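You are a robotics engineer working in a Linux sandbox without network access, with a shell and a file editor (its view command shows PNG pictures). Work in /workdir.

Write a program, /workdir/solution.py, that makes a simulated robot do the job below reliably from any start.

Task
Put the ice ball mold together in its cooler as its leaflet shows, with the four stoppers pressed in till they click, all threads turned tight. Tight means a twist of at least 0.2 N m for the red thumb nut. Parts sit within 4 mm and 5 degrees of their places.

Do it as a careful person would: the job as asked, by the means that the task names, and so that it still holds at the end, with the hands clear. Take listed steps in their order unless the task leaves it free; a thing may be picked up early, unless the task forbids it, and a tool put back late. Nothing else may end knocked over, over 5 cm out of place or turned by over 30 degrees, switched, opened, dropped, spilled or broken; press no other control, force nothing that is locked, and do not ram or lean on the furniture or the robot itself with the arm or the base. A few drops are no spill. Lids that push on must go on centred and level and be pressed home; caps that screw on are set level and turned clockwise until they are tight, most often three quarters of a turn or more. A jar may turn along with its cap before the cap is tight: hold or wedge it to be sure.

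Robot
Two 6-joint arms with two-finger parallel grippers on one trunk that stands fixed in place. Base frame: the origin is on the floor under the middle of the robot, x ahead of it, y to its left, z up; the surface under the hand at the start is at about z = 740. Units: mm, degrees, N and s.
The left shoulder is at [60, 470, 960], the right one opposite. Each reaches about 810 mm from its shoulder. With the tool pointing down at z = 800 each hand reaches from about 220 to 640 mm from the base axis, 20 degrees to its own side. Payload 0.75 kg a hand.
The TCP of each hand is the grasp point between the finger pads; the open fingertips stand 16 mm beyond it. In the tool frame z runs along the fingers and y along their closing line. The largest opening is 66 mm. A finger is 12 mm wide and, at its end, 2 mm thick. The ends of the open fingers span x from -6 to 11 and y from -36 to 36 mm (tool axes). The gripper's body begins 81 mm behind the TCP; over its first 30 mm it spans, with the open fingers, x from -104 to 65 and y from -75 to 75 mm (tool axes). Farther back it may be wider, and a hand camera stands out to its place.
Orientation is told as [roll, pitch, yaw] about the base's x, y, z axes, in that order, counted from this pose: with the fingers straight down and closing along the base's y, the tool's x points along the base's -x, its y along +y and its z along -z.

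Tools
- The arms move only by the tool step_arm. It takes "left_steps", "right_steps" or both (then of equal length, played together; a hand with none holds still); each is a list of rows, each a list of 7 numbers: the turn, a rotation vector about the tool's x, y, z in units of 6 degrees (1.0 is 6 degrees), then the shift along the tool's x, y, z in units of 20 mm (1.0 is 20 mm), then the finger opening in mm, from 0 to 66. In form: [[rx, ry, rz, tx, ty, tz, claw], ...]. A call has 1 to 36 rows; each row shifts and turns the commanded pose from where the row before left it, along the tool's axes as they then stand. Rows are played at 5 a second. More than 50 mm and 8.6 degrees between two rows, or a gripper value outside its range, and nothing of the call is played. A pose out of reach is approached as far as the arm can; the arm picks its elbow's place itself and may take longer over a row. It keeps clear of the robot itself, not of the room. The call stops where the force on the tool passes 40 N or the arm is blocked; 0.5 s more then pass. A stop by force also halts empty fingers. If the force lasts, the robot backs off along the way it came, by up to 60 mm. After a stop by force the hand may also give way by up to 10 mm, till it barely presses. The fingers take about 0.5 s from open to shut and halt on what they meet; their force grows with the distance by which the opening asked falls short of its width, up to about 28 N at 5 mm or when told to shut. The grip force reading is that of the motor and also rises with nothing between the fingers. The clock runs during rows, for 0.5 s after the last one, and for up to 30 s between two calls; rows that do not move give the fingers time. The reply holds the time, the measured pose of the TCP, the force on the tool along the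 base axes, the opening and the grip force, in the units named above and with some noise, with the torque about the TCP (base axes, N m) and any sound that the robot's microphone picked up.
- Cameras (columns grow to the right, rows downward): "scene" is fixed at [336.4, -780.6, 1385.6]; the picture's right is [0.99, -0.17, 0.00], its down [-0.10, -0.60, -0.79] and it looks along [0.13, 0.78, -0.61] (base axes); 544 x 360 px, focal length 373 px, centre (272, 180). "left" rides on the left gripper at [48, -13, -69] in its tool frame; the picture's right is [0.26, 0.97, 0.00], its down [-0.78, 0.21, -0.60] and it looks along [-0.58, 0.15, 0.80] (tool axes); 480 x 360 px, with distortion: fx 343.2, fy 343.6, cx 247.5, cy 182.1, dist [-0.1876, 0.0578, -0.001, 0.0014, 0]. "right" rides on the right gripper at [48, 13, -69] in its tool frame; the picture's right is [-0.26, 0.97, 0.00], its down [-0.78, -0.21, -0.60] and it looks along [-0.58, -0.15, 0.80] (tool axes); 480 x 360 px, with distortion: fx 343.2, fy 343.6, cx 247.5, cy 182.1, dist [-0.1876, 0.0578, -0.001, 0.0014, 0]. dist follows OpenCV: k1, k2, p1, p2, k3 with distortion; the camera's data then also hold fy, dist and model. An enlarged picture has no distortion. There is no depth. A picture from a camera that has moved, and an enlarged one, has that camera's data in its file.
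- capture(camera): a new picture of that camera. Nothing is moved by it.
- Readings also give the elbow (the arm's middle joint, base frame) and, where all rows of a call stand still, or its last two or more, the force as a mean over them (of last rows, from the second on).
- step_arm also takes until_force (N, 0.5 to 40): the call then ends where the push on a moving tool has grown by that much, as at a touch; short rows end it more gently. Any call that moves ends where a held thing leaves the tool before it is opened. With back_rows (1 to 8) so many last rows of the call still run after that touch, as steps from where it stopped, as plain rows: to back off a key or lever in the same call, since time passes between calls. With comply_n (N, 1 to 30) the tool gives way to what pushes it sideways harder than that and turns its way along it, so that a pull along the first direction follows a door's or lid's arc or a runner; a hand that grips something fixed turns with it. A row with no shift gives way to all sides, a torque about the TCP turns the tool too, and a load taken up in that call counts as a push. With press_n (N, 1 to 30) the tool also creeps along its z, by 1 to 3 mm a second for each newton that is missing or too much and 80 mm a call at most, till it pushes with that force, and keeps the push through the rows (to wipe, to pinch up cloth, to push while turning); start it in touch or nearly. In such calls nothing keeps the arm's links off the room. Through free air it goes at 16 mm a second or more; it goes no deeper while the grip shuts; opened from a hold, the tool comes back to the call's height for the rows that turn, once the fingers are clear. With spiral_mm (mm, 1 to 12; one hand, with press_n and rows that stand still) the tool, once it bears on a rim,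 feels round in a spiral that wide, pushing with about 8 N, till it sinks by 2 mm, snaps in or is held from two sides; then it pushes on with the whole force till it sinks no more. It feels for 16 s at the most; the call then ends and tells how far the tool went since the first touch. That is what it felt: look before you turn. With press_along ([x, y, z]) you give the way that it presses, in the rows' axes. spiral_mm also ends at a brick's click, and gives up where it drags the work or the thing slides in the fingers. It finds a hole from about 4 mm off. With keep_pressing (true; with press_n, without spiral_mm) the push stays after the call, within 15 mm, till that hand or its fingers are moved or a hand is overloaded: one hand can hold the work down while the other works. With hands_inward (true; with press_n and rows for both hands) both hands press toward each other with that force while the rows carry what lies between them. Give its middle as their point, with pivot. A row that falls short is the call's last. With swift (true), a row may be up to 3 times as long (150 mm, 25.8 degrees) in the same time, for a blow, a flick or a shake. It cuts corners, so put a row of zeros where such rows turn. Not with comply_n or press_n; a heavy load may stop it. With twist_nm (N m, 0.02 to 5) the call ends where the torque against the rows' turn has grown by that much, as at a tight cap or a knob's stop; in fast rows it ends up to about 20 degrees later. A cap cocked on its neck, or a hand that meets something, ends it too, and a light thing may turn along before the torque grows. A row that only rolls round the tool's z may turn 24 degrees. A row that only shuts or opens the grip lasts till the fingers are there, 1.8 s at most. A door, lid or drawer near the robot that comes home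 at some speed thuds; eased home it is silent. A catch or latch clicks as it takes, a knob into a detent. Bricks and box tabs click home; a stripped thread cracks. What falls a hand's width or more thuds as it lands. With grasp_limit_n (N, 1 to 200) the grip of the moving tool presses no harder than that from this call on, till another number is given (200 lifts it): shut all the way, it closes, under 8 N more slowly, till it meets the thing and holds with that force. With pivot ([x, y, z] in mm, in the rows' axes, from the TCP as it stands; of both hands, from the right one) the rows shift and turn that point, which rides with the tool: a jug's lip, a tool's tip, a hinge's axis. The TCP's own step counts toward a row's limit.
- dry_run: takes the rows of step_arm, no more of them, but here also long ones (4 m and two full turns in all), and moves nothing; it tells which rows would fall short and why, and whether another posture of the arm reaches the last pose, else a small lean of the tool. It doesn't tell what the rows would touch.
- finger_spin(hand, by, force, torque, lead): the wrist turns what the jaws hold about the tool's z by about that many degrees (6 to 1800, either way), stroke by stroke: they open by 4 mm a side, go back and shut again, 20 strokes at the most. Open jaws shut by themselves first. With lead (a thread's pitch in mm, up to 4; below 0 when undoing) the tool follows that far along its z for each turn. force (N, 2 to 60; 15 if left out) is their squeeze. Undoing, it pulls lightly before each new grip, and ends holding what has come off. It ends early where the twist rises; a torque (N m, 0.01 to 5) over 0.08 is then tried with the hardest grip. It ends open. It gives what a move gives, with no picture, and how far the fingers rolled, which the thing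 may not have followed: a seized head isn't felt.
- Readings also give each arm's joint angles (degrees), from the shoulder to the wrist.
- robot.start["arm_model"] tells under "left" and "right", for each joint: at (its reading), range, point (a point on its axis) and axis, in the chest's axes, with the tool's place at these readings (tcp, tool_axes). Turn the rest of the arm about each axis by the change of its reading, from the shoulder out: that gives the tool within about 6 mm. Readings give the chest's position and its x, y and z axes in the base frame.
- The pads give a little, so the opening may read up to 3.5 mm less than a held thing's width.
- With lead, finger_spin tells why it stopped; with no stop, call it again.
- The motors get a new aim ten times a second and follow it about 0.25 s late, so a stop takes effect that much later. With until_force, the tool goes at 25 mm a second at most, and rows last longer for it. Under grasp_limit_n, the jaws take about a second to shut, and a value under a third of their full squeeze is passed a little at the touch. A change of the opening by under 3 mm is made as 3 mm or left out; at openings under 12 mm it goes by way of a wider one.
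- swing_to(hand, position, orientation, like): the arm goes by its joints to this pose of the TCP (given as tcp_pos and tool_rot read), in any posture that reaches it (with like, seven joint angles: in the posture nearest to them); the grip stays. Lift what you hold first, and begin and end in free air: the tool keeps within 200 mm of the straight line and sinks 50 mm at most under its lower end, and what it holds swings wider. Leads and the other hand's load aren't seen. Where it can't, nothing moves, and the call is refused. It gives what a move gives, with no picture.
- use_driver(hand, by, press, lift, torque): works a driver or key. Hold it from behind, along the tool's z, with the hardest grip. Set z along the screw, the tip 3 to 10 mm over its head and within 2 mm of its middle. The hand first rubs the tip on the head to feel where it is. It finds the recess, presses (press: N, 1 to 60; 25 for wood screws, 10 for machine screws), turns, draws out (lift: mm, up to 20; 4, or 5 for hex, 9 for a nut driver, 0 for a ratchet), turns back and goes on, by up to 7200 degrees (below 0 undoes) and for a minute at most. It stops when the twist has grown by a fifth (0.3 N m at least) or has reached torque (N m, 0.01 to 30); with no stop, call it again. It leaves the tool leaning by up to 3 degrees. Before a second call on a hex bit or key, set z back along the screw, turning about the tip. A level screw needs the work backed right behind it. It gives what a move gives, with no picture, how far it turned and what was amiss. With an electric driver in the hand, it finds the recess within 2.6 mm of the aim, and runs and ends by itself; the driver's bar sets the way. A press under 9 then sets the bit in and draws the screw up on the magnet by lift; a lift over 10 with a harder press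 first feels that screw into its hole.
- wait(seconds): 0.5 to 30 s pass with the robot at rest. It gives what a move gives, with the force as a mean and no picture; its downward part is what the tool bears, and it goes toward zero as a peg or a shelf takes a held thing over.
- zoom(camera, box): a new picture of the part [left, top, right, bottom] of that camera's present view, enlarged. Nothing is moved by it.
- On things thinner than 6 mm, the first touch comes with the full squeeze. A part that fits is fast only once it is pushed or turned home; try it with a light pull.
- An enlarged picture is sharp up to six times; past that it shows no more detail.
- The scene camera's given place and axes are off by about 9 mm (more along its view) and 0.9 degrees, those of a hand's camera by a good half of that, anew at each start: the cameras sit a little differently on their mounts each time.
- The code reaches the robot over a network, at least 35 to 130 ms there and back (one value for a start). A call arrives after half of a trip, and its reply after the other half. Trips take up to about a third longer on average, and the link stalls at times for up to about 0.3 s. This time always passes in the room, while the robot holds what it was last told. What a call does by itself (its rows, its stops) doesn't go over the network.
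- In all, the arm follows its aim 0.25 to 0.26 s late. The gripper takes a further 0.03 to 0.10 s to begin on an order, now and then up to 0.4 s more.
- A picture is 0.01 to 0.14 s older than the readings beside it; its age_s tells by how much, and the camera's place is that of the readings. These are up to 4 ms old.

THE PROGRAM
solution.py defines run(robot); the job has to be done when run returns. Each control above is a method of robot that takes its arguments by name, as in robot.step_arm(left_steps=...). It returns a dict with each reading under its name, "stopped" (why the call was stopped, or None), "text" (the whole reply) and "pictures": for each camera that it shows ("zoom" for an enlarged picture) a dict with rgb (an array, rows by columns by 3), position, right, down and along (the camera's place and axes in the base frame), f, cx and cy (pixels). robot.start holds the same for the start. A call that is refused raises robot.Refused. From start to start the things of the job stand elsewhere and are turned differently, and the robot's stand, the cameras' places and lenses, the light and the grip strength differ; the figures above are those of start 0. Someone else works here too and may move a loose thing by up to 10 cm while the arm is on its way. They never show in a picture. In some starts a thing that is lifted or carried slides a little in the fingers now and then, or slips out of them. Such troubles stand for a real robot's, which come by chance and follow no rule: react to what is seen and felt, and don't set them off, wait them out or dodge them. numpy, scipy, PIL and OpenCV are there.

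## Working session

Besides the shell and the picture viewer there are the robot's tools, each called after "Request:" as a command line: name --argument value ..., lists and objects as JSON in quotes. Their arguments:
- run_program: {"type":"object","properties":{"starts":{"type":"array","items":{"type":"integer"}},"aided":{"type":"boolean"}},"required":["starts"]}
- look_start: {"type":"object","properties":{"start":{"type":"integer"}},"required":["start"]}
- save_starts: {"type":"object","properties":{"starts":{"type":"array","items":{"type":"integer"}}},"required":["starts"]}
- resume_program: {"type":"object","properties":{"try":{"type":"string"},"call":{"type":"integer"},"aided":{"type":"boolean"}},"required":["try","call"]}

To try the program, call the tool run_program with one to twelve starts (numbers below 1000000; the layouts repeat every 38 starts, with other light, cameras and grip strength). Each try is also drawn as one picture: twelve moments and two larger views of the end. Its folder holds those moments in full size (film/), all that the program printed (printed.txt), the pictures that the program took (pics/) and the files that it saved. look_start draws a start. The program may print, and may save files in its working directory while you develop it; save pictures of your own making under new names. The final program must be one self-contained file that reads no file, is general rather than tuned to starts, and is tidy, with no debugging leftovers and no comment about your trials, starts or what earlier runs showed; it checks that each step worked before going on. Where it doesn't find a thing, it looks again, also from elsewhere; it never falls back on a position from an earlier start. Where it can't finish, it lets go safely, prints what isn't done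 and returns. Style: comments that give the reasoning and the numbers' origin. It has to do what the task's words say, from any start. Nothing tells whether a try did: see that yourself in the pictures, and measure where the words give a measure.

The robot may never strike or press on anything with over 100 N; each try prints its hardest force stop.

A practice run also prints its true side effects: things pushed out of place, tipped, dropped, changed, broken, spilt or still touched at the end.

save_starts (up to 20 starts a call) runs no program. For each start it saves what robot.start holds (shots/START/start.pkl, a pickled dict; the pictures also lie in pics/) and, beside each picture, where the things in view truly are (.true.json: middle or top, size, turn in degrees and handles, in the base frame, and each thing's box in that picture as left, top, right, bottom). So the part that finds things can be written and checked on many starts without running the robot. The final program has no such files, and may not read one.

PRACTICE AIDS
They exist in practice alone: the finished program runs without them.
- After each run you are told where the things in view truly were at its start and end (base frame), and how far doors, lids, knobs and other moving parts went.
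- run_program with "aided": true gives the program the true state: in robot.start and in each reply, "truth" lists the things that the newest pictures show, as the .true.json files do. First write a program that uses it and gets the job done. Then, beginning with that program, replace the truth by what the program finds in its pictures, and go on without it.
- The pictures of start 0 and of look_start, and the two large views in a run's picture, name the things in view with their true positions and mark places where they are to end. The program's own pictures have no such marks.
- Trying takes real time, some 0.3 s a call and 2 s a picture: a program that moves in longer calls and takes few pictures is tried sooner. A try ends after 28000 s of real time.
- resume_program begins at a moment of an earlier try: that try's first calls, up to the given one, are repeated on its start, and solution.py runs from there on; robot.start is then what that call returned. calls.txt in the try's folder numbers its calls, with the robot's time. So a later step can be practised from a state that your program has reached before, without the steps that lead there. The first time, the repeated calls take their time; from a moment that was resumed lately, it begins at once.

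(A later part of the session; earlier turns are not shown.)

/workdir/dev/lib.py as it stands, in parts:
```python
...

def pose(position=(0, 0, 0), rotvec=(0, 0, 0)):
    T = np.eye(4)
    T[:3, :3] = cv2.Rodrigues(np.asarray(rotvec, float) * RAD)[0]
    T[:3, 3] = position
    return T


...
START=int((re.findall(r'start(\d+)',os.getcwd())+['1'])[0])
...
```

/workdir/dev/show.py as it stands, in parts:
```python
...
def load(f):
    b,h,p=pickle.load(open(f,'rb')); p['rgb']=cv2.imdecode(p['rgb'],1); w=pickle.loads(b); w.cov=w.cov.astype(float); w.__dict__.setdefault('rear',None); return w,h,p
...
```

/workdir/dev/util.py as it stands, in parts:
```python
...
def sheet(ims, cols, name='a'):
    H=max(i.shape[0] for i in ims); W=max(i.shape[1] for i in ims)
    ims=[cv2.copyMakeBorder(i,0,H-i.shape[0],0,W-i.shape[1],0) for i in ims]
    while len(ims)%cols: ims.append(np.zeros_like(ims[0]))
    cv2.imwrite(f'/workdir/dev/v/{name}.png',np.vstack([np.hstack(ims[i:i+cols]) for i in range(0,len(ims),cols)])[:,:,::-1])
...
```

Request:
run_program --starts '[266,268,269,270,273,279,283,284,296,297,302,303]'

```text
start 266: the program ran to its end; ended at 1519 s after 1070 calls; force stops 0; side effects: none; picture: runs/041_start266/film.png
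truly, at the start (base frame, mm): mold cooler middle [448.0, 29.0, 768.0], turned -91.0 degrees; water pan middle [373.0, -158.0, 763.0], turned -90.0 degrees; mold carrier middle [537.0, -159.0, 789.0], turned -90.0 degrees; blue mold cup middle [357.0, 392.0, 766.0], turned -92.0 degrees; white mold dome middle [437.0, 389.0, 770.0], turned -92.0 degrees; blue mold cup middle [355.0, 325.0, 766.0], turned -92.0 degrees; white mold dome middle [435.0, 322.0, 770.0], turned -92.0 degrees; blue mold cup middle [353.0, 258.0, 766.0], turned -92.0 degrees; white mold dome middle [433.0, 255.0, 770.0], turned -92.0 degrees; blue mold cup middle [353.0, 170.0, 766.0], turned 1.0 degrees; white mold dome middle [431.0, 188.0, 770.0], turned -92.0 degrees; clamp plate middle [351.0, -348.0, 761.0], turned -90.0 degrees; cooler hood middle [523.0, -349.0, 808.0], turned -90.0 degrees; orange stopper middle [527.0, 436.0, 748.0], turned 74.0 degrees; orange stopper middle [523.0, 383.0, 756.0], turned 177.0 degrees; orange stopper middle [515.0, 315.0, 761.0], turned -92.0 degrees
truly, at the end (base frame, mm): mold cooler middle [322.0, 49.0, 768.0], turned -101.0 degrees; blue mold cup middle [294.0, 90.0, 799.0], turned 73.0 degrees; white mold dome middle [295.0, 91.0, 832.0], turned -82.0 degrees; blue mold cup middle [281.0, 23.0, 799.0], turned 131.0 degrees; white mold dome middle [280.0, 24.0, 832.0], turned 139.0 degrees; white mold dome middle [361.0, 76.0, 832.0], turned 32.0 degrees; white mold dome middle [347.0, 10.0, 832.0], turned -164.0 degrees; cooler hood middle [321.0, 48.0, 848.0], turned 79.0 degrees; orange stopper middle [361.0, 76.0, 857.0], turned -1.0 degrees; orange stopper middle [295.0, 91.0, 858.0], turned -105.0 degrees; orange stopper middle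 [347.0, 10.0, 857.0], turned -146.0 degrees; orange stopper middle [280.0, 24.0, 858.0], turned 29.0 degrees; red thumb nut middle [334.0, 110.0, 854.0], turned 42.0 degrees; red thumb nut middle [309.0, -10.0, 854.0], turned -99.0 degrees; folded green t-shirt middle [439.0, -629.0, 769.0], turned -89.0 degrees; folded green t-shirt middle [456.0, -624.0, 749.0], turned -91.0 degrees
The mold is together and the hood is on the cooler.

start 268: the program ran to its end; ended at 1840 s after 1211 calls; force stops 1, the hardest at 40 N; side effects: none; picture: runs/041_start268/film.png
truly, at the start (base frame, mm): mold cooler middle [499.0, 33.0, 768.0], turned 168.0 degrees; water pan middle [473.0, -175.0, 763.0], turned -90.0 degrees; mold carrier middle [637.0, -175.0, 789.0], turned -90.0 degrees; blue mold cup middle [475.0, 390.0, 766.0], turned -90.0 degrees; white mold dome middle [555.0, 390.0, 770.0], turned -90.0 degrees; blue mold cup middle [475.0, 323.0, 766.0], turned -90.0 degrees; white mold dome middle [555.0, 323.0, 770.0], turned -90.0 degrees; blue mold cup middle [475.0, 256.0, 766.0], turned -90.0 degrees; white mold dome middle [555.0, 256.0, 770.0], turned -90.0 degrees; blue mold cup middle [475.0, 189.0, 766.0], turned -90.0 degrees; white mold dome middle [555.0, 189.0, 770.0], turned -90.0 degrees; clamp plate middle [447.0, -328.0, 761.0], turned 7.0 degrees; cooler hood middle [625.0, -365.0, 808.0], turned -90.0 degrees; orange stopper middle [656.0, 413.0, 756.0], turned -131.0 degrees; orange stopper middle [617.0, 369.0, 756.0], turned 72.0 degrees; orange stopper middle [605.0, 266.0, 756.0], turned 120.0 degrees
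truly, at the end (base frame, mm): mold cooler middle [423.0, 13.0, 768.0], turned -180.0 degrees; cooler hood middle [423.0, 13.0, 848.0], turned -90.0 degrees; folded green t-shirt middle [539.0, -629.0, 769.0], turned -89.0 degrees; folded green t-shirt middle [556.0, -624.0, 749.0], turned -91.0 degrees; cooler parts board middle [555.0, -275.0, 744.0], turned -90.0 degrees; mold board middle [555.0, 290.0, 749.0], turned -90.0 degrees
The mold is together and the hood is on the cooler.

start 269: the program ran to its end; ended at 1577 s after 1094 calls; force stops 1, the hardest at 43 N; side effects: none; picture: runs/041_start269/film.png
truly, at the start (base frame, mm): mold cooler middle [582.0, -66.0, 768.0], turned -91.0 degrees; water pan middle [434.0, -266.0, 763.0], turned -90.0 degrees; mold carrier middle [598.0, -267.0, 789.0], turned -90.0 degrees; blue mold cup middle [425.0, 290.0, 766.0], turned -90.0 degrees; white mold dome middle [505.0, 290.0, 770.0], turned -90.0 degrees; blue mold cup middle [425.0, 223.0, 766.0], turned -90.0 degrees; white mold dome middle [505.0, 223.0, 770.0], turned -90.0 degrees; blue mold cup middle [425.0, 156.0, 766.0], turned -90.0 degrees; white mold dome middle [505.0, 156.0, 770.0], turned -90.0 degrees; blue mold cup middle [425.0, 89.0, 766.0], turned -90.0 degrees; white mold dome middle [505.0, 89.0, 770.0], turned -90.0 degrees; clamp plate middle [378.0, -440.0, 761.0], turned -65.0 degrees; cooler hood middle [585.0, -457.0, 808.0], turned -90.0 degrees; orange stopper middle [570.0, 370.0, 748.0], turned -72.0 degrees; orange stopper middle [557.0, 259.0, 756.0], turned -100.0 degrees; orange stopper middle [623.0, 76.0, 756.0], turned 148.0 degrees
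truly, at the end (base frame, mm): mold cooler middle [383.0, -45.0, 768.0], turned -93.0 degrees; blue mold cup middle [350.0, -9.0, 799.0], turned 78.0 degrees; white mold dome middle [414.0, -81.0, 832.0], turned -2.0 degrees; blue mold cup middle [347.0, -77.0, 799.0], turned 125.0 degrees; white mold dome middle [350.0, -8.0, 832.0], turned -152.0 degrees; blue mold cup middle [415.0, -81.0, 799.0], turned 86.0 degrees; white mold dome middle [419.0, -13.0, 832.0], turned -110.0 degrees; blue mold cup middle [419.0, -13.0, 799.0], turned -48.0 degrees; white mold dome middle [346.0, -77.0, 832.0], turned -103.0 degrees; cooler hood middle [382.0, -45.0, 848.0], turned -3.0 degrees; orange stopper middle [346.0, -77.0, 858.0], turned 142.0 degrees; orange stopper middle [414.0, -81.0, 857.0], turned 167.0 degrees; orange stopper middle [419.0, -13.0, 857.0], turned 67.0 degrees; red thumb nut middle [386.0, 16.0, 854.0], turned 22.0 degrees; cooler parts board middle [516.0, -367.0, 744.0], turned -90.0 degrees; folded green t-shirt middle [489.0, -729.0, 769.0], turned -89.0 degrees
The mold is together and the hood is on the cooler.

start 270: the program ran to its end; ended at 1759 s after 1183 calls; force stops 0; side effects: none; picture: runs/041_start270/film.png
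truly, at the start (base frame, mm): mold cooler middle [527.0, 16.0, 768.0], turned -89.0 degrees; water pan middle [475.0, -173.0, 763.0], turned -90.0 degrees; mold carrier middle [639.0, -171.0, 789.0], turned -90.0 degrees; blue mold cup middle [451.0, 375.0, 766.0], turned -88.0 degrees; white mold dome middle [531.0, 378.0, 770.0], turned -88.0 degrees; blue mold cup middle [454.0, 308.0, 766.0], turned -88.0 degrees; white mold dome middle [534.0, 312.0, 770.0], turned -88.0 degrees; blue mold cup middle [457.0, 241.0, 766.0], turned -88.0 degrees; white mold dome middle [537.0, 245.0, 770.0], turned -88.0 degrees; blue mold cup middle [460.0, 174.0, 766.0], turned -88.0 degrees; white mold dome middle [540.0, 178.0, 770.0], turned -88.0 degrees; clamp plate middle [457.0, -363.0, 761.0], turned -90.0 degrees; cooler hood middle [629.0, -362.0, 808.0], turned -90.0 degrees; orange stopper middle [637.0, 445.0, 748.0], turned 91.0 degrees; orange stopper middle [613.0, 352.0, 761.0], turned -88.0 degrees; orange stopper middle [583.0, 335.0, 756.0], turned 107.0 degrees
truly, at the end (base frame, mm): mold cooler middle [433.0, 28.0, 768.0], turned -88.0 degrees; blue mold cup middle [401.0, -6.0, 799.0], turned 92.0 degrees; white mold dome middle [401.0, -5.0, 832.0], turned -118.0 degrees; blue mold cup middle [469.0, -3.0, 799.0], turned 80.0 degrees; white mold dome middle [398.0, 61.0, 832.0], turned -44.0 degrees; blue mold cup middle [398.0, 61.0, 799.0], turned 101.0 degrees; white mold dome middle [466.0, 64.0, 832.0], turned -112.0 degrees; blue mold cup middle [465.0, 64.0, 799.0], turned 133.0 degrees; white mold dome middle [469.0, -3.0, 832.0], turned -126.0 degrees; cooler hood middle [432.0, 27.0, 848.0], turned -88.0 degrees; orange stopper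 middle [398.0, 61.0, 857.0], turned 64.0 degrees; orange stopper middle [469.0, -3.0, 857.0], turned -114.0 degrees; orange stopper middle [466.0, 64.0, 857.0], turned 70.0 degrees; orange stopper middle [401.0, -5.0, 857.0], turned -119.0 degrees; red thumb nut middle [432.0, 90.0, 854.0], turned 30.0 degrees; red thumb nut middle [435.0, -32.0, 854.0], turned -85.0 degrees
The mold is together and the hood is on the cooler.

start 273: the program ran to its end; ended at 1690 s after 1155 calls; force stops 0; side effects: none; picture: runs/041_start273/film.png
truly, at the start (base frame, mm): mold cooler middle [531.0, 29.0, 768.0], turned 170.0 degrees; water pan middle [382.0, -170.0, 763.0], turned -90.0 degrees; mold carrier middle [546.0, -170.0, 789.0], turned -90.0 degrees; blue mold cup middle [369.0, 389.0, 766.0], turned -93.0 degrees; white mold dome middle [449.0, 385.0, 770.0], turned -93.0 degrees; blue mold cup middle [366.0, 322.0, 766.0], turned -93.0 degrees; white mold dome middle [446.0, 318.0, 770.0], turned -93.0 degrees; blue mold cup middle [371.0, 235.0, 766.0], turned 173.0 degrees; white mold dome middle [443.0, 251.0, 770.0], turned -93.0 degrees; blue mold cup middle [349.0, 144.0, 763.0], turned -45.0 degrees; white mold dome middle [440.0, 184.0, 770.0], turned -93.0 degrees; clamp plate middle [361.0, -360.0, 761.0], turned -90.0 degrees; cooler hood middle [533.0, -360.0, 808.0], turned -90.0 degrees; orange stopper middle [575.0, 426.0, 748.0], turned -162.0 degrees; orange stopper middle [528.0, 352.0, 761.0], turned -93.0 degrees; orange stopper middle [511.0, 302.0, 756.0], turned -87.0 degrees
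truly, at the end (base frame, mm): mold cooler middle [346.0, 12.0, 768.0], turned 179.0 degrees; white mold dome middle [310.0, -21.0, 832.0], turned -154.0 degrees; white mold dome middle [311.0, 47.0, 832.0], turned -27.0 degrees; white mold dome middle [379.0, -23.0, 832.0], turned 26.0 degrees; white mold dome middle [380.0, 46.0, 832.0], turned -6.0 degrees; cooler hood middle [345.0, 11.0, 848.0], turned 179.0 degrees; orange stopper middle [380.0, 46.0, 857.0], turned 12.0 degrees; orange stopper middle [379.0, -23.0, 857.0], turned 73.0 degrees; orange stopper middle [311.0, 47.0, 857.0], turned 2.0 degrees; orange stopper middle [310.0, -21.0, 858.0], turned 38.0 degrees; red thumb nut middle [347.0, 73.0, 854.0], turned 151.0 degrees; folded green t-shirt middle [439.0, -629.0, 769.0], turned -89.0 degrees; folded green t-shirt middle [456.0, -624.0, 749.0], turned -91.0 degrees; mold board middle [445.0, 285.0, 749.0], turned -92.0 degrees; cooler parts board middle [463.0, -270.0, 744.0], turned -90.0 degrees
The mold is together and the hood is on the cooler.

start 279: the program ran to its end; ended at 1547 s after 1139 calls; force stops 0; side effects: none; picture: runs/041_start279/film.png
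truly, at the start (base frame, mm): mold cooler middle [629.0, 82.0, 768.0], turned 12.0 degrees; water pan middle [479.0, -120.0, 763.0], turned -89.0 degrees; mold carrier middle [643.0, -118.0, 789.0], turned -89.0 degrees; blue mold cup middle [475.0, 440.0, 766.0], turned -90.0 degrees; white mold dome middle [555.0, 440.0, 770.0], turned -90.0 degrees; blue mold cup middle [475.0, 373.0, 766.0], turned -90.0 degrees; white mold dome middle [555.0, 373.0, 770.0], turned -90.0 degrees; blue mold cup middle [475.0, 306.0, 766.0], turned -90.0 degrees; white mold dome middle [555.0, 306.0, 770.0], turned -90.0 degrees; blue mold cup middle [475.0, 239.0, 766.0], turned -90.0 degrees; white mold dome middle [555.0, 239.0, 770.0], turned -90.0 degrees; clamp plate middle [441.0, -298.0, 761.0], turned -169.0 degrees; cooler hood middle [617.0, -291.0, 808.0], turned -89.0 degrees; orange stopper middle [603.0, 513.0, 748.0], turned -51.0 degrees; orange stopper middle [608.0, 240.0, 756.0], turned 68.0 degrees; orange stopper middle [635.0, 368.0, 761.0], turned -90.0 degrees
truly, at the end (base frame, mm): mold cooler middle [427.0, 90.0, 768.0], turned 4.0 degrees; blue mold cup middle [394.0, 55.0, 799.0], turned -146.0 degrees; white mold dome middle [391.0, 123.0, 832.0], turned 121.0 degrees; blue mold cup middle [459.0, 127.0, 799.0], turned -166.0 degrees; white mold dome middle [463.0, 58.0, 832.0], turned 31.0 degrees; blue mold cup middle [463.0, 58.0, 799.0], turned 60.0 degrees; white mold dome middle [395.0, 55.0, 832.0], turned 97.0 degrees; blue mold cup middle [391.0, 122.0, 799.0], turned 97.0 degrees; white mold dome middle [458.0, 127.0, 832.0], turned 33.0 degrees; cooler hood middle [426.0, 89.0, 848.0], turned -86.0 degrees; orange stopper middle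 [391.0, 123.0, 858.0], turned -155.0 degrees; orange stopper middle [463.0, 58.0, 858.0], turned -116.0 degrees; orange stopper middle [395.0, 55.0, 858.0], turned -117.0 degrees; red thumb nut middle [423.0, 152.0, 854.0], turned -121.0 degrees; red thumb nut middle [430.0, 30.0, 854.0], turned -65.0 degrees; folded green t-shirt middle [539.0, -579.0, 769.0], turned -89.0 degrees
The mold is together and the hood is on the cooler.

start 283: the program ran to its end; ended at 1599 s after 1093 calls; force stops 0; side effects: none; picture: runs/041_start283/film.png
truly, at the start (base frame, mm): mold cooler middle [412.0, -18.0, 768.0], turned 4.0 degrees; water pan middle [345.0, -215.0, 763.0], turned -84.0 degrees; mold carrier middle [524.0, -220.0, 789.0], turned -89.0 degrees; blue mold cup middle [365.0, 336.0, 766.0], turned -91.0 degrees; white mold dome middle [445.0, 334.0, 770.0], turned -91.0 degrees; blue mold cup middle [363.0, 269.0, 766.0], turned -91.0 degrees; white mold dome middle [443.0, 267.0, 770.0], turned -91.0 degrees; blue mold cup middle [362.0, 202.0, 766.0], turned -91.0 degrees; white mold dome middle [442.0, 200.0, 770.0], turned -91.0 degrees; blue mold cup middle [361.0, 135.0, 766.0], turned -91.0 degrees; white mold dome middle [441.0, 133.0, 770.0], turned -91.0 degrees; clamp plate middle [343.0, -413.0, 761.0], turned -89.0 degrees; cooler hood middle [515.0, -410.0, 808.0], turned -89.0 degrees; orange stopper middle [513.0, 363.0, 756.0], turned -171.0 degrees; orange stopper middle [495.0, 310.0, 756.0], turned -18.0 degrees; orange stopper middle [532.0, 323.0, 756.0], turned 131.0 degrees
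truly, at the end (base frame, mm): mold cooler middle [353.0, -1.0, 768.0], turned -1.0 degrees; white mold dome middle [317.0, -35.0, 832.0], turned -153.0 degrees; white mold dome middle [386.0, -36.0, 832.0], turned 110.0 degrees; white mold dome middle [319.0, 34.0, 832.0], turned -122.0 degrees; white mold dome middle [388.0, 33.0, 832.0], turned -138.0 degrees; cooler hood middle [353.0, -1.0, 848.0], turned 89.0 degrees; orange stopper middle [386.0, -36.0, 857.0], turned -156.0 degrees; orange stopper middle [388.0, 33.0, 857.0], turned 32.0 degrees; orange stopper middle [319.0, 34.0, 858.0], turned -125.0 degrees; orange stopper middle [317.0, -35.0, 858.0], turned 17.0 degrees; red thumb nut middle [354.0, 60.0, 854.0], turned 48.0 degrees; red thumb nut middle [351.0, -62.0, 854.0], turned -172.0 degrees; folded green t-shirt middle [439.0, -679.0, 769.0], turned -89.0 degrees; cooler parts board middle [443.0, -321.0, 744.0], turned -89.0 degrees; folded green t-shirt middle [456.0, -674.0, 749.0], turned -91.0 degrees; mold board middle [443.0, 234.0, 749.0], turned -91.0 degrees
The mold is together and the hood is on the cooler.

start 284: the program ran to its end; ended at 3562 s after 1526 calls; force stops 1, the hardest at 151 N; side effects: mo cup1 on the floor; mo cup2 on the floor; mo dome4 on the floor; picture: runs/041_start284/film.png
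truly, at the start (base frame, mm): mold cooler middle [443.0, 139.0, 768.0], turned -102.0 degrees; water pan middle [352.0, -60.0, 763.0], turned -90.0 degrees; mold carrier middle [516.0, -58.0, 789.0], turned -90.0 degrees; blue mold cup middle [375.0, 490.0, 766.0], turned -90.0 degrees; white mold dome middle [455.0, 490.0, 770.0], turned -90.0 degrees; blue mold cup middle [375.0, 423.0, 766.0], turned -90.0 degrees; white mold dome middle [455.0, 423.0, 770.0], turned -90.0 degrees; blue mold cup middle [375.0, 356.0, 766.0], turned -90.0 degrees; white mold dome middle [455.0, 356.0, 770.0], turned -90.0 degrees; blue mold cup middle [375.0, 289.0, 766.0], turned -90.0 degrees; white mold dome middle [455.0, 289.0, 770.0], turned -90.0 degrees; clamp plate middle [333.0, -250.0, 761.0], turned -90.0 degrees; cooler hood middle [505.0, -249.0, 808.0], turned -90.0 degrees; orange stopper middle [574.0, 556.0, 748.0], turned -132.0 degrees; orange stopper middle [535.0, 460.0, 761.0], turned -90.0 degrees; orange stopper middle [535.0, 418.0, 761.0], turned -90.0 degrees
truly, at the end (base frame, mm): mold cooler middle [334.0, 144.0, 768.0], turned -86.0 degrees; water pan middle [335.0, 144.0, 765.0], turned 94.0 degrees; mold carrier middle [334.0, 145.0, 821.0], turned -86.0 degrees; blue mold cup middle [-338.0, 3220.0, 28.0], turned 126.0 degrees; white mold dome middle [421.0, 287.0, 768.0], turned 92.0 degrees; blue mold cup middle [-380.0, 2816.0, 28.0], turned 88.0 degrees; white mold dome middle [313.0, -84.0, 770.0], turned -5.0 degrees; blue mold cup middle [378.0, 140.0, 804.0], turned 156.0 degrees; white mold dome middle [373.0, 77.0, 808.0], turned 178.0 degrees; blue mold cup middle [285.0, 194.0, 809.0], turned -5.0 degrees; white mold dome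 middle [477.0, 66.0, 22.0], turned -31.0 degrees; clamp plate middle [333.0, -250.0, 761.0], turned -90.0 degrees; cooler hood middle [505.0, -249.0, 808.0], turned -90.0 degrees; orange stopper middle [574.0, 556.0, 748.0], turned -132.0 degrees; orange stopper middle [535.0, 460.0, 761.0], turned -90.0 degrees; orange stopper middle [535.0, 418.0, 761.0], turned -90.0 degrees
Not done: setting a dome in its place, and the steps after it: the dome isn't where it was.

start 296: the program ran to its end; ended at 1491 s after 1093 calls; force stops 0; side effects: none; picture: runs/041_start296/film.png
truly, at the start (base frame, mm): mold cooler middle [463.0, 82.0, 768.0], turned -103.0 degrees; water pan middle [415.0, -119.0, 763.0], turned -90.0 degrees; mold carrier middle [579.0, -119.0, 789.0], turned -90.0 degrees; blue mold cup middle [425.0, 440.0, 766.0], turned -90.0 degrees; white mold dome middle [505.0, 440.0, 770.0], turned -90.0 degrees; blue mold cup middle [425.0, 373.0, 766.0], turned -90.0 degrees; white mold dome middle [505.0, 373.0, 770.0], turned -90.0 degrees; blue mold cup middle [425.0, 306.0, 766.0], turned -90.0 degrees; white mold dome middle [505.0, 306.0, 770.0], turned -90.0 degrees; blue mold cup middle [425.0, 239.0, 766.0], turned -90.0 degrees; white mold dome middle [505.0, 239.0, 770.0], turned -90.0 degrees; clamp plate middle [395.0, -309.0, 761.0], turned -90.0 degrees; cooler hood middle [567.0, -309.0, 808.0], turned -90.0 degrees; orange stopper middle [634.0, 478.0, 748.0], turned 109.0 degrees; orange stopper middle [585.0, 410.0, 761.0], turned -90.0 degrees; orange stopper middle [637.0, 192.0, 748.0], turned -60.0 degrees
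truly, at the end (base frame, mm): mold cooler middle [381.0, 78.0, 768.0], turned -89.0 degrees; blue mold cup middle [346.0, 44.0, 799.0], turned -150.0 degrees; white mold dome middle [347.0, 112.0, 832.0], turned -51.0 degrees; blue mold cup middle [414.0, 112.0, 799.0], turned 71.0 degrees; white mold dome middle [414.0, 113.0, 832.0], turned -7.0 degrees; blue mold cup middle [346.0, 112.0, 799.0], turned 84.0 degrees; white mold dome middle [414.0, 45.0, 832.0], turned 106.0 degrees; blue mold cup middle [414.0, 45.0, 799.0], turned -35.0 degrees; white mold dome middle [347.0, 45.0, 832.0], turned 43.0 degrees; cooler hood middle [381.0, 77.0, 848.0], turned -89.0 degrees; orange stopper middle [414.0, 113.0, 857.0], turned 17.0 degrees; orange stopper middle [414.0, 45.0, 857.0], turned -153.0 degrees; orange stopper middle [346.0, 45.0, 857.0], turned -20.0 degrees; red thumb nut middle [380.0, 139.0, 854.0], turned 102.0 degrees; folded green t-shirt middle [489.0, -579.0, 769.0], turned -89.0 degrees; folded green t-shirt middle [506.0, -574.0, 749.0], turned -91.0 degrees
The mold is together and the hood is on the cooler.

start 297: the program ran to its end; ended at 1581 s after 1083 calls; force stops 0; side effects: none; picture: runs/041_start297/film.png
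truly, at the start (base frame, mm): mold cooler middle [592.0, 110.0, 768.0], turned 5.0 degrees; water pan middle [394.0, -41.0, 763.0], turned -158.0 degrees; mold carrier middle [587.0, -75.0, 789.0], turned -90.0 degrees; blue mold cup middle [425.0, 490.0, 766.0], turned -90.0 degrees; white mold dome middle [505.0, 490.0, 770.0], turned -90.0 degrees; blue mold cup middle [425.0, 423.0, 766.0], turned -90.0 degrees; white mold dome middle [505.0, 423.0, 770.0], turned -90.0 degrees; blue mold cup middle [425.0, 356.0, 766.0], turned -90.0 degrees; white mold dome middle [505.0, 356.0, 770.0], turned -90.0 degrees; blue mold cup middle [392.0, 270.0, 766.0], turned -64.0 degrees; white mold dome middle [517.0, 242.0, 768.0], turned -102.0 degrees; clamp plate middle [403.0, -265.0, 761.0], turned -90.0 degrees; cooler hood middle [575.0, -265.0, 808.0], turned -90.0 degrees; orange stopper middle [636.0, 529.0, 748.0], turned -57.0 degrees; orange stopper middle [585.0, 460.0, 761.0], turned -90.0 degrees; orange stopper middle [585.0, 418.0, 761.0], turned -90.0 degrees
truly, at the end (base frame, mm): mold cooler middle [376.0, 117.0, 768.0], turned 2.0 degrees; blue mold cup middle [407.0, 153.0, 799.0], turned -41.0 degrees; white mold dome middle [342.0, 83.0, 832.0], turned 64.0 degrees; blue mold cup middle [339.0, 150.0, 799.0], turned 62.0 degrees; white mold dome middle [409.0, 86.0, 832.0], turned -112.0 degrees; blue mold cup middle [342.0, 83.0, 799.0], turned 151.0 degrees; white mold dome middle [407.0, 153.0, 832.0], turned 109.0 degrees; blue mold cup middle [410.0, 85.0, 799.0], turned -13.0 degrees; white mold dome middle [339.0, 151.0, 832.0], turned 175.0 degrees; cooler hood middle [376.0, 116.0, 848.0], turned -88.0 degrees; orange stopper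 middle [339.0, 151.0, 857.0], turned -3.0 degrees; orange stopper middle [409.0, 86.0, 857.0], turned 93.0 degrees; orange stopper middle [342.0, 83.0, 857.0], turned 78.0 degrees; orange stopper middle [407.0, 153.0, 857.0], turned 97.0 degrees; red thumb nut middle [373.0, 179.0, 854.0], turned 17.0 degrees; red thumb nut middle [377.0, 57.0, 854.0], turned -55.0 degrees
The mold is together and the hood is on the cooler.

start 302: the program ran to its end; ended at 1528 s after 1081 calls; force stops 1, the hardest at 40 N; side effects: none; picture: runs/041_start302/film.png
truly, at the start (base frame, mm): mold cooler middle [508.0, -36.0, 768.0], turned 88.0 degrees; water pan middle [384.0, -227.0, 763.0], turned -172.0 degrees; mold carrier middle [587.0, -225.0, 789.0], turned -90.0 degrees; blue mold cup middle [425.0, 340.0, 766.0], turned -90.0 degrees; white mold dome middle [505.0, 340.0, 770.0], turned -90.0 degrees; blue mold cup middle [425.0, 273.0, 766.0], turned -90.0 degrees; white mold dome middle [505.0, 273.0, 770.0], turned -90.0 degrees; blue mold cup middle [425.0, 206.0, 766.0], turned -90.0 degrees; white mold dome middle [505.0, 206.0, 770.0], turned -90.0 degrees; blue mold cup middle [425.0, 139.0, 766.0], turned -90.0 degrees; white mold dome middle [505.0, 139.0, 770.0], turned -90.0 degrees; clamp plate middle [403.0, -415.0, 761.0], turned -90.0 degrees; cooler hood middle [575.0, -415.0, 808.0], turned -90.0 degrees; orange stopper middle [602.0, 384.0, 748.0], turned -2.0 degrees; orange stopper middle [585.0, 310.0, 761.0], turned -90.0 degrees; orange stopper middle [585.0, 268.0, 761.0], turned -90.0 degrees
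truly, at the end (base frame, mm): mold cooler middle [381.0, 5.0, 768.0], turned 88.0 degrees; blue mold cup middle [347.0, 42.0, 799.0], turned 65.0 degrees; white mold dome middle [415.0, 39.0, 832.0], turned -128.0 degrees; blue mold cup middle [415.0, 39.0, 799.0], turned -106.0 degrees; white mold dome middle [344.0, -27.0, 832.0], turned -136.0 degrees; blue mold cup middle [344.0, -27.0, 799.0], turned -44.0 degrees; white mold dome middle [347.0, 42.0, 832.0], turned 164.0 degrees; blue mold cup middle [413.0, -30.0, 799.0], turned -94.0 degrees; white mold dome middle [412.0, -31.0, 832.0], turned -112.0 degrees; cooler hood middle [381.0, 4.0, 848.0], turned -3.0 degrees; orange stopper middle [347.0, 42.0, 858.0], turned 17.0 degrees; orange stopper middle [415.0, 39.0, 857.0], turned 96.0 degrees; orange stopper middle [412.0, -31.0, 857.0], turned -124.0 degrees; orange stopper middle [344.0, -27.0, 857.0], turned -134.0 degrees; red thumb nut middle [383.0, 66.0, 854.0], turned -12.0 degrees; red thumb nut middle [378.0, -55.0, 854.0], turned 17.0 degrees
The mold is together and the hood is on the cooler.

start 303: the program ran to its end; ended at 1744 s after 1210 calls; force stops 0; side effects: none; picture: runs/041_start303/film.png
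truly, at the start (base frame, mm): mold cooler middle [440.0, -25.0, 768.0], turned -175.0 degrees; water pan middle [376.0, -227.0, 763.0], turned -11.0 degrees; mold carrier middle [577.0, -217.0, 789.0], turned -89.0 degrees; blue mold cup middle [425.0, 340.0, 766.0], turned -90.0 degrees; white mold dome middle [505.0, 340.0, 770.0], turned -90.0 degrees; blue mold cup middle [425.0, 273.0, 766.0], turned -90.0 degrees; white mold dome middle [505.0, 273.0, 770.0], turned -90.0 degrees; blue mold cup middle [425.0, 206.0, 766.0], turned -90.0 degrees; white mold dome middle [505.0, 206.0, 770.0], turned -90.0 degrees; blue mold cup middle [425.0, 139.0, 766.0], turned -90.0 degrees; white mold dome middle [505.0, 139.0, 770.0], turned -90.0 degrees; clamp plate middle [396.0, -411.0, 761.0], turned -89.0 degrees; cooler hood middle [568.0, -407.0, 808.0], turned -89.0 degrees; orange stopper middle [577.0, 422.0, 748.0], turned -83.0 degrees; orange stopper middle [566.0, 325.0, 756.0], turned 118.0 degrees; orange stopper middle [604.0, 278.0, 756.0], turned 154.0 degrees
truly, at the end (base frame, mm): mold cooler middle [385.0, 3.0, 768.0], turned 180.0 degrees; blue mold cup middle [421.0, 36.0, 799.0], turned -151.0 degrees; white mold dome middle [352.0, -32.0, 832.0], turned 93.0 degrees; blue mold cup middle [352.0, -32.0, 799.0], turned 130.0 degrees; white mold dome middle [352.0, 38.0, 832.0], turned -166.0 degrees; blue mold cup middle [421.0, -31.0, 799.0], turned 82.0 degrees; white mold dome middle [421.0, 35.0, 832.0], turned 129.0 degrees; blue mold cup middle [352.0, 37.0, 799.0], turned -48.0 degrees; white mold dome middle [421.0, -30.0, 832.0], turned -117.0 degrees; cooler hood middle [384.0, 2.0, 848.0], turned 0.0 degrees; orange stopper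 middle [421.0, 35.0, 857.0], turned 140.0 degrees; orange stopper middle [352.0, 38.0, 858.0], turned -138.0 degrees; orange stopper middle [421.0, -30.0, 857.0], turned -134.0 degrees; red thumb nut middle [387.0, 63.0, 854.0], turned 23.0 degrees; red thumb nut middle [386.0, -59.0, 854.0], turned 27.0 degrees; folded green t-shirt middle [489.0, -679.0, 769.0], turned -89.0 degrees
The mold is together and the hood is on the cooler.
```

```bash
cd /workdir/runs/041_start284; ls; cat printed.txt; head -5 calls.txt; grep -n -i "stop\|heard\|thud" calls.txt | head; ls pics | wc -l; ls pics | sed -n 1,8p; awk '{print $4}' calls.txt | sort | uniq -c
```

```text
calls.txt
film
film.png
pics
printed.txt
solution.py
Not done: setting a dome in its place, and the steps after it: the dome isn't where it was.
1 0.8 s step_arm
2 1.6 s swing_to
3 8.2 s step_arm
4 11.2 s step_arm
5 11.3 s zoom
1228
000_left.json
000_left.png
000_right.json
000_right.png
000_scene.json
000_scene.png
006_zoom.json
006_zoom.png
    911 step_arm
      4 swing_to
    611 zoom
```

View /workdir/runs/041_start284/film.png

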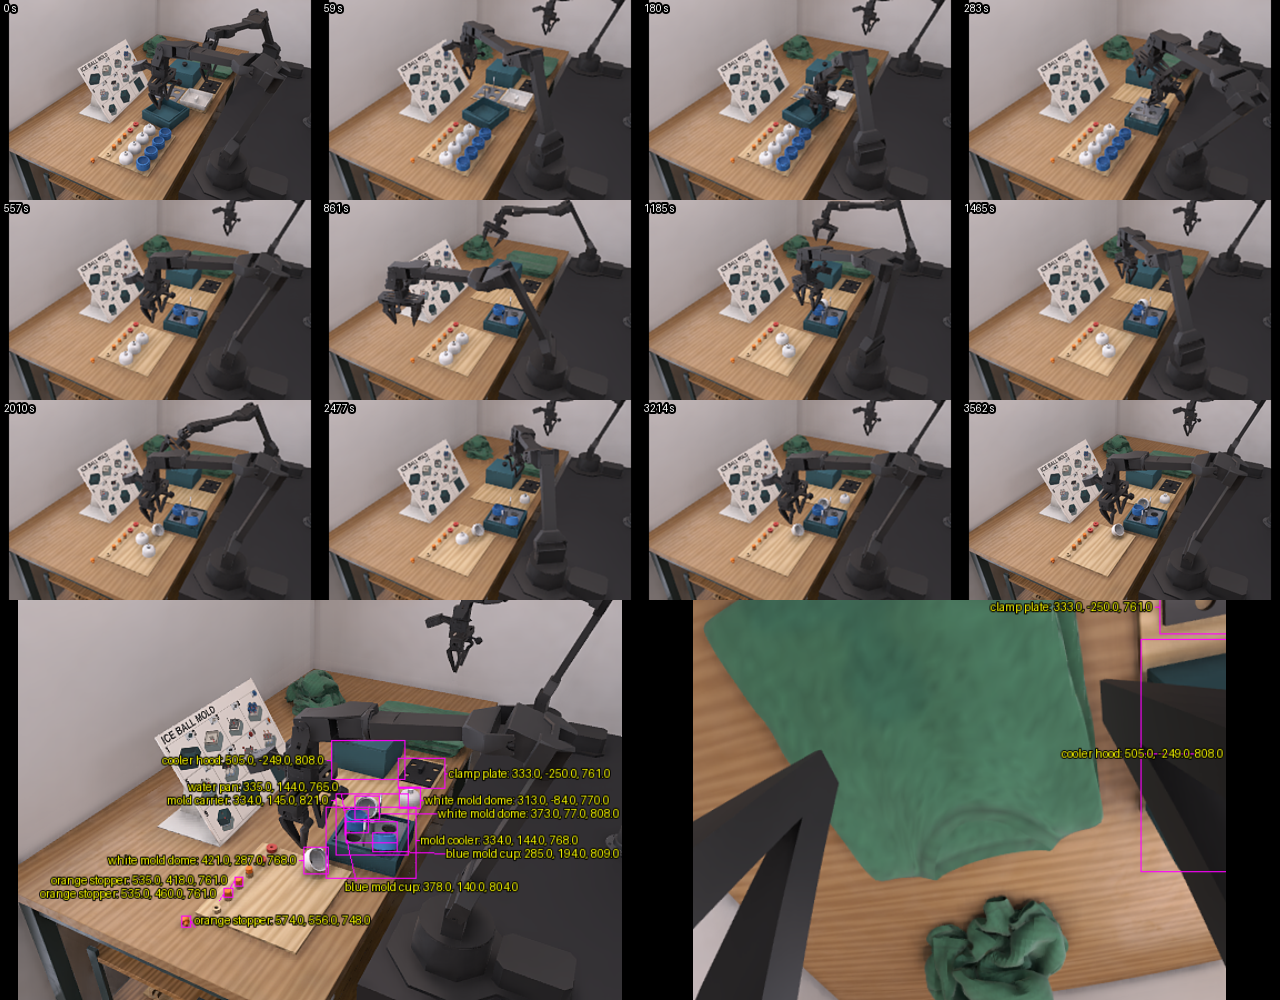

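```bash
cd /workdir/dev && awk '$2>395 && $2<520' ../runs/041_start284/calls.txt | awk '{printf "%s:%s:%s ", $1,$2,substr($4,1,2)}'; echo; cat > pv.py <<'E'
# pv.py RUN START a b [cols] : the program's own pictures
import sys,glob,cv2,numpy as np,json
from util import sheet
d='/workdir/runs/%03d_start%s/pics/'%(int(sys.argv[1]),sys.argv[2]); ims=[]
for f in sorted(glob.glob(d+'*_zoom.png'),key=lambda f:int(f.split('/')[-1].split('_')[0])):
    n=int(f.split('/')[-1].split('_')[0])
    if int(sys.argv[3])<=n<=int(sys.argv[4]):
        im=cv2.resize(cv2.imread(f)[...,::-1],(400,300)); cv2.putText(im,str(n),(3,14),0,.5,(255,255,0)); ims.append(im)
        j=json.load(open(f[:-4]+'.json')); print(n,j.get('position'),j.get('along'))
sheet(ims,int(sys.argv[5]) if len(sys.argv)>5 else 5)
E
cat util.py; ls ../runs/041_start284/pics | grep png | tr '\n' ' ' | cut -c1-1900
```

```text
226:403.7:st 227:407.3:st 228:407.3:zo 229:409.6:st 230:409.6:zo 231:410.8:st 232:412.6:st 233:416.2:st 234:418.0:st 235:418.0:zo 236:418.9:st 237:426.9:st 238:428.1:st 239:428.2:zo 240:429.0:st 241:429.1:zo 242:429.3:zo 243:430.9:st 244:431.6:st 245:431.7:zo 246:431.9:zo 247:432.7:st 248:433.5:st 249:434.3:st 250:435.1:st 251:436.4:st 252:437.4:st 253:438.4:st 254:439.4:st 255:441.4:st 256:443.0:st 257:444.6:st 258:444.6:zo 259:444.8:zo 260:450.3:st 261:450.4:zo 262:452.6:st 263:452.7:zo 264:453.7:st 265:455.5:st 266:456.3:st 267:459.5:st 268:461.2:st 269:461.3:zo 270:462.1:st 271:470.4:st 272:473.5:st 273:473.6:zo 274:474.5:st 275:474.6:zo 276:474.8:zo 277:476.3:st 278:476.4:zo 279:476.6:zo 280:477.4:st 281:478.2:st 282:479.0:st 283:480.2:st 284:481.2:st 285:482.2:st 286:483.2:st 287:485.6:st 288:487.2:st 289:488.8:st 290:488.9:zo 291:489.1:zo 292:497.0:st 293:497.1:zo 294:499.3:st 295:499.4:zo 296:500.4:st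 297:502.2:st 298:503.0:st 299:504.4:st 300:506.2:st 301:506.2:zo 302:507.1:st 303:511.0:st 304:511.1:zo 305:512.0:st 306:512.1:zo 307:512.3:zo 308:513.8:st 309:513.8:zo 310:514.0:zo 311:514.9:st 312:516.3:st 313:517.5:st 314:518.4:st 315:519.9:st 
import cv2, numpy as np
def sheet(ims, cols, name='a'):
    H=max(i.shape[0] for i in ims); W=max(i.shape[1] for i in ims)
    ims=[cv2.copyMakeBorder(i,0,H-i.shape[0],0,W-i.shape[1],0) for i in ims]
    while len(ims)%cols: ims.append(np.zeros_like(ims[0]))
    cv2.imwrite(f'/workdir/dev/v/{name}.png',np.vstack([np.hstack(ims[i:i+cols]) for i in range(0,len(ims),cols)])[:,:,::-1])
def plot(series,size=(400,400),title='',lines=True):
    im=np.full((size[1],size[0],3),255,np.uint8); P=np.vstack([np.column_stack(s) for s in series]); lo,hi=P.min(0),P.max(0)
    for s,c in zip(series,[(255,0,0),(0,0,255),(0,150,0),(200,0,200),(0,0,0),(255,140,0)]*9):
        p=((np.column_stack(s)-lo)/(hi-lo+1e-9)*(np.array(size)-40)+20); p[:,1]=size[1]-p[:,1]; p=p.astype(np.int32)
        if lines: cv2.polylines(im,[p],False,(190,190,190),1)
        for u in p: cv2.circle(im,tuple(map(int,u)),2,c,-1)
    cv2.putText(im,'%s x %.2f..%.2f y %.2f..%.2f'%(title,lo[0],hi[0],lo[1],hi[1]),(3,12),0,0.4,(0,0,0)); return im
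000_left.png 000_right.png 000_scene.png 006_zoom.png 009_zoom.png 011_zoom.png 014_zoom.png 016_zoom.png 019_zoom.png 021_zoom.png 024_zoom.png 030_zoom.png 033_zoom.png 035_zoom.png 038_zoom.png 040_zoom.png 043_zoom.png 045_zoom.png 048_zoom.png 053_zoom.png 055_zoom.png 058_zoom.png 061_zoom.png 063_zoom.png 066_zoom.png 068_zoom.png 071_zoom.png 073_zoom.png 076_zoom.png 078_zoom.png 081_zoom.png 083_zoom.png 085_zoom.png 089_zoom.png 091_zoom.png 1001_zoom.png 1003_zoom.png 1013_zoom.png 1016_zoom.png 1018_zoom.png 1019_zoom.png 1025_zoom.png 1026_zoom.png 1035_zoom.png 1036_zoom.png 1046_zoom.png 1047_zoom.png 1049_zoom.png 1052_zoom.png 1054_zoom.png 1056_zoom.png 1058_zoom.png 1060_zoom.png 1062_zoom.png 1064_zoom.png 1066_zoom.png 1069_zoom.png 1072_zoom.png 1075_zoom.png 1077_zoom.png 1079_zoom.png 1081_zoom.png 1083_zoom.png 1085_zoom.png 1087_zoom.png 1089_zoom.png 108_zoom.png 1091_zoom.png 1093_zoom.png 1095_zoom.png 1097_zoom.png 1100_zoom.png 1102_zoom.png 1107_zoom.png 110_zoom.png 1110_zoom.png 1118_zoom.png 1120_zoom.png 1124_zoom.png 1126_zoom.png 1128_zoom.png 112_zoom.png 1130_zoom.png 1133_zoom.png 1135_zoom.png 1137_zoom.png 1140_zoom.png 1142_zoom.png 1144_zoom.png 1147_zoom.png 1149_zoom.png 1152_zoom.png 1155_zoom.png 1158_zoom.png 1160_zoom.png 1163_zoom.png 1165_zoom.png 1169_zoom.png 1171_zoom.png 1173_zoom.png 1175_zoom.png 1177_zoom.png 1180_zoom.png 1182_zoom.png 1184_zoom.png 1186_zoom.png 1188_zoom.png 1190_zoom.png 1192_zoom.png 1194_zoom.png 1196_zoom.png 1199_zoom.png 119_zoom.png 1202_zoom.png 1204_zoom.png 1206_zoom.png 1208_zoom.png 1210_zoom.png 1212_zoom.png 1214_zoom.png 1216_zoom.png 1218_zoom.png 1221_zoom.png 1223_zoom.png 1225_zoom.png 1227_zoom.png 1229_zoom.png 1231_zoom.png 1233_zoom.png 1237_zoom.png 1239_zoom.png 1246_zoom.png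 1249_zoom.png 124_zoom.png 1251_zoom.png 1252_zoom.png 1256_zoom.png 1257_zoom.png 126_zo
```

```bash
cd /workdir/dev && awk '$2>519 && $2<640' ../runs/041_start284/calls.txt | awk '{printf "%s:%s:%s ", $1,$2,substr($4,1,2)}'; echo; python3 pv.py 41 284 288 345 | cut -c1-100
```

```text
315:519.9:st 316:521.5:st 317:523.7:st 318:525.3:st 319:527.3:st 320:532.3:st 321:533.2:st 322:534.0:sw 323:536.6:st 324:536.7:zo 325:542.8:st 326:542.9:zo 327:548.7:st 328:548.8:zo 329:552.8:st 330:552.8:zo 331:557.5:st 332:563.5:st 333:563.6:zo 334:569.8:st 335:573.9:st 336:573.9:zo 337:578.5:st 338:578.5:zo 339:587.5:st 340:587.5:zo 341:593.7:st 342:598.2:st 343:598.2:zo 344:602.4:st 345:602.5:zo 346:607.0:st 347:607.0:zo 348:615.1:st 349:615.1:zo 350:619.6:st 351:623.8:st 352:623.9:zo 353:629.1:st 354:629.1:zo 355:632.9:st 356:633.0:zo 357:637.4:st 358:637.5:zo 
293 [271.8, -194.9, 1069.6] [0.1018, 0.8739, -0.4753]
294 [345.4, 208.4, 911.3] [0.3041, -0.5655, -0.7666]
297 [378.8, 477.7, 948.6] [0.3032, 0.1849, -0.9348]
299 [362.8, 476.4, 890.0] [0.3053, 0.1901, -0.9331]
305 [355.7, 474.4, 886.7] [0.2977, 0.1845, -0.9367]
309 [328.1, 159.4, 920.2] [-0.3852, 0.0701, -0.9202]
312 [271.8, -194.9, 1069.5] [0.1018, 0.8739, -0.4753]
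313 [328.1, 159.4, 920.2] [-0.3852, 0.0701, -0.9202]
315 [271.8, -194.9, 1069.5] [0.1018, 0.8739, -0.4753]
316 [329.4, 158.6, 901.9] [-0.3864, 0.0725, -0.9194]
327 [271.8, -195.0, 1069.5] [0.1018, 0.8739, -0.4753]
328 [326.3, 158.4, 922.6] [-0.3867, 0.085, -0.9183]
330 [411.6, 301.5, 957.2] [0.557, -0.1409, -0.8185]
332 [410.7, 301.8, 894.4] [0.5593, -0.1406, -0.8169]
339 [410.3, 302.8, 889.9] [0.5565, -0.1416, -0.8186]
342 [330.2, 68.3, 961.3] [0.5011, 0.3048, -0.81]
344 [271.8, -195.0, 1069.5] [0.1018, 0.8739, -0.4753]
345 [330.2, 68.3, 961.3] [0.5011, 0.3048, -0.81]
```

View /workdir/dev/v/a.png

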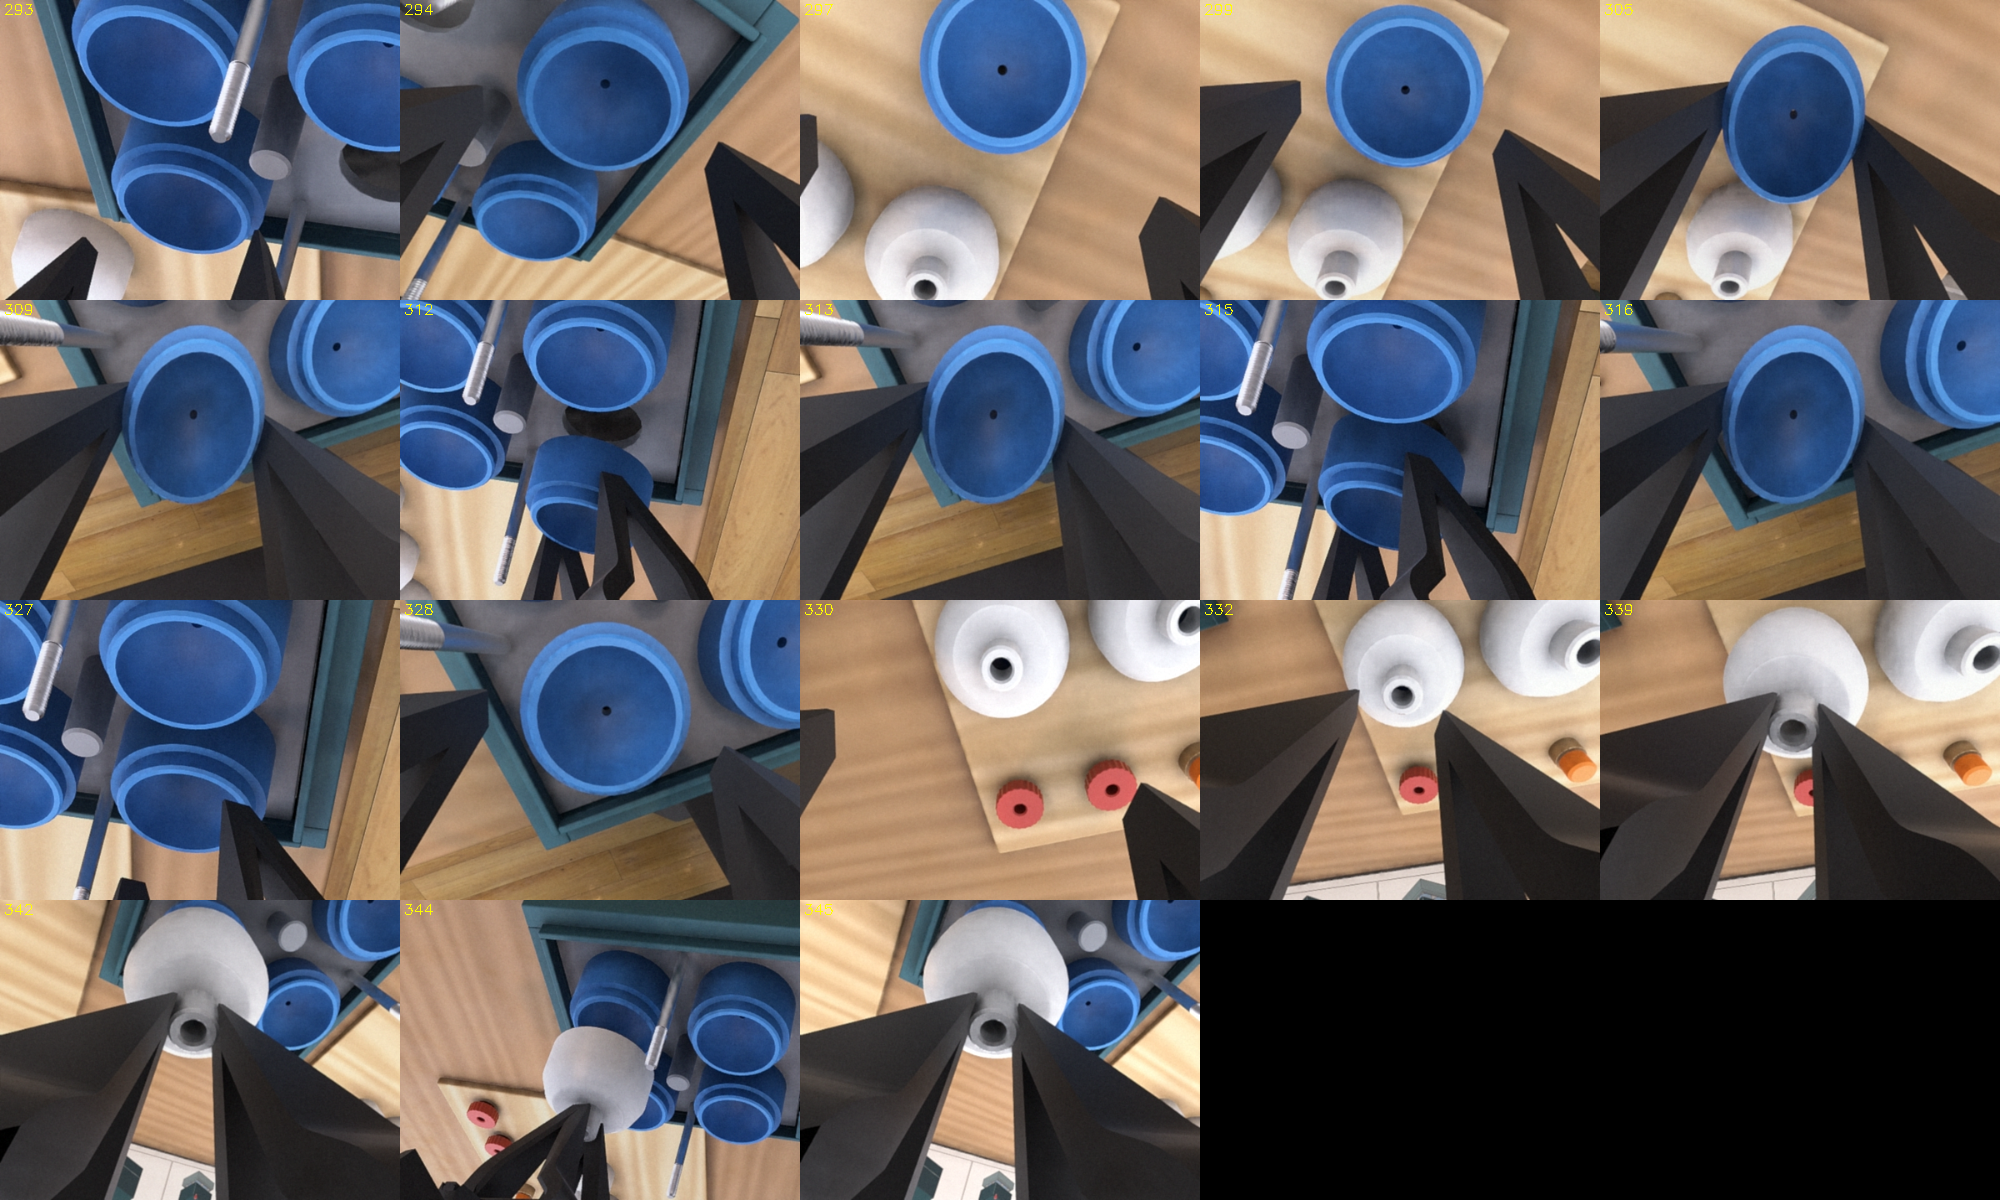

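```bash
cd /workdir/dev && python3 pv.py 41 284 344 375 4 | cut -c1-100; cat ../runs/041_start284/pics/347_zoom.json | tr -d '\n ' | cut -c1-700; ls ../runs/041_start284/film
```

```text
344 [271.8, -195.0, 1069.5] [0.1018, 0.8739, -0.4753]
345 [330.2, 68.3, 961.3] [0.5011, 0.3048, -0.81]
347 [271.8, -195.0, 1069.5] [0.1018, 0.8739, -0.4753]
348 [330.8, 67.7, 940.5] [0.4967, 0.3106, -0.8105]
363 [247.9, 7.2, 1089.5] [0.5146, 0.3068, -0.8007]
365 [391.5, 193.0, 1094.6] [-0.1055, -0.5769, -0.81]
367 [246.7, 10.1, 1098.0] [0.5231, 0.2977, -0.7986]
369 [259.7, 190.8, 1051.4] [0.4783, -0.3126, -0.8207]
373 [214.7, -89.6, 1050.5] [0.3769, 0.4405, -0.8148]
{"position":[271.8,-195.0,1069.5],"right":[-0.9688,-0.0212,-0.2468],"down":[-0.2258,0.4856,0.8446],"along":[0.1018,0.8739,-0.4753],"f":921.5,"cx":336.5,"cy":466.4,"age_s":0.026}
00_0s.png
01_59s.png
02_180s.png
03_283s.png
04_557s.png
05_861s.png
06_1185s.png
07_1465s.png
08_2010s.png
09_2477s.png
10_3214s.png
11_3562s.png
```

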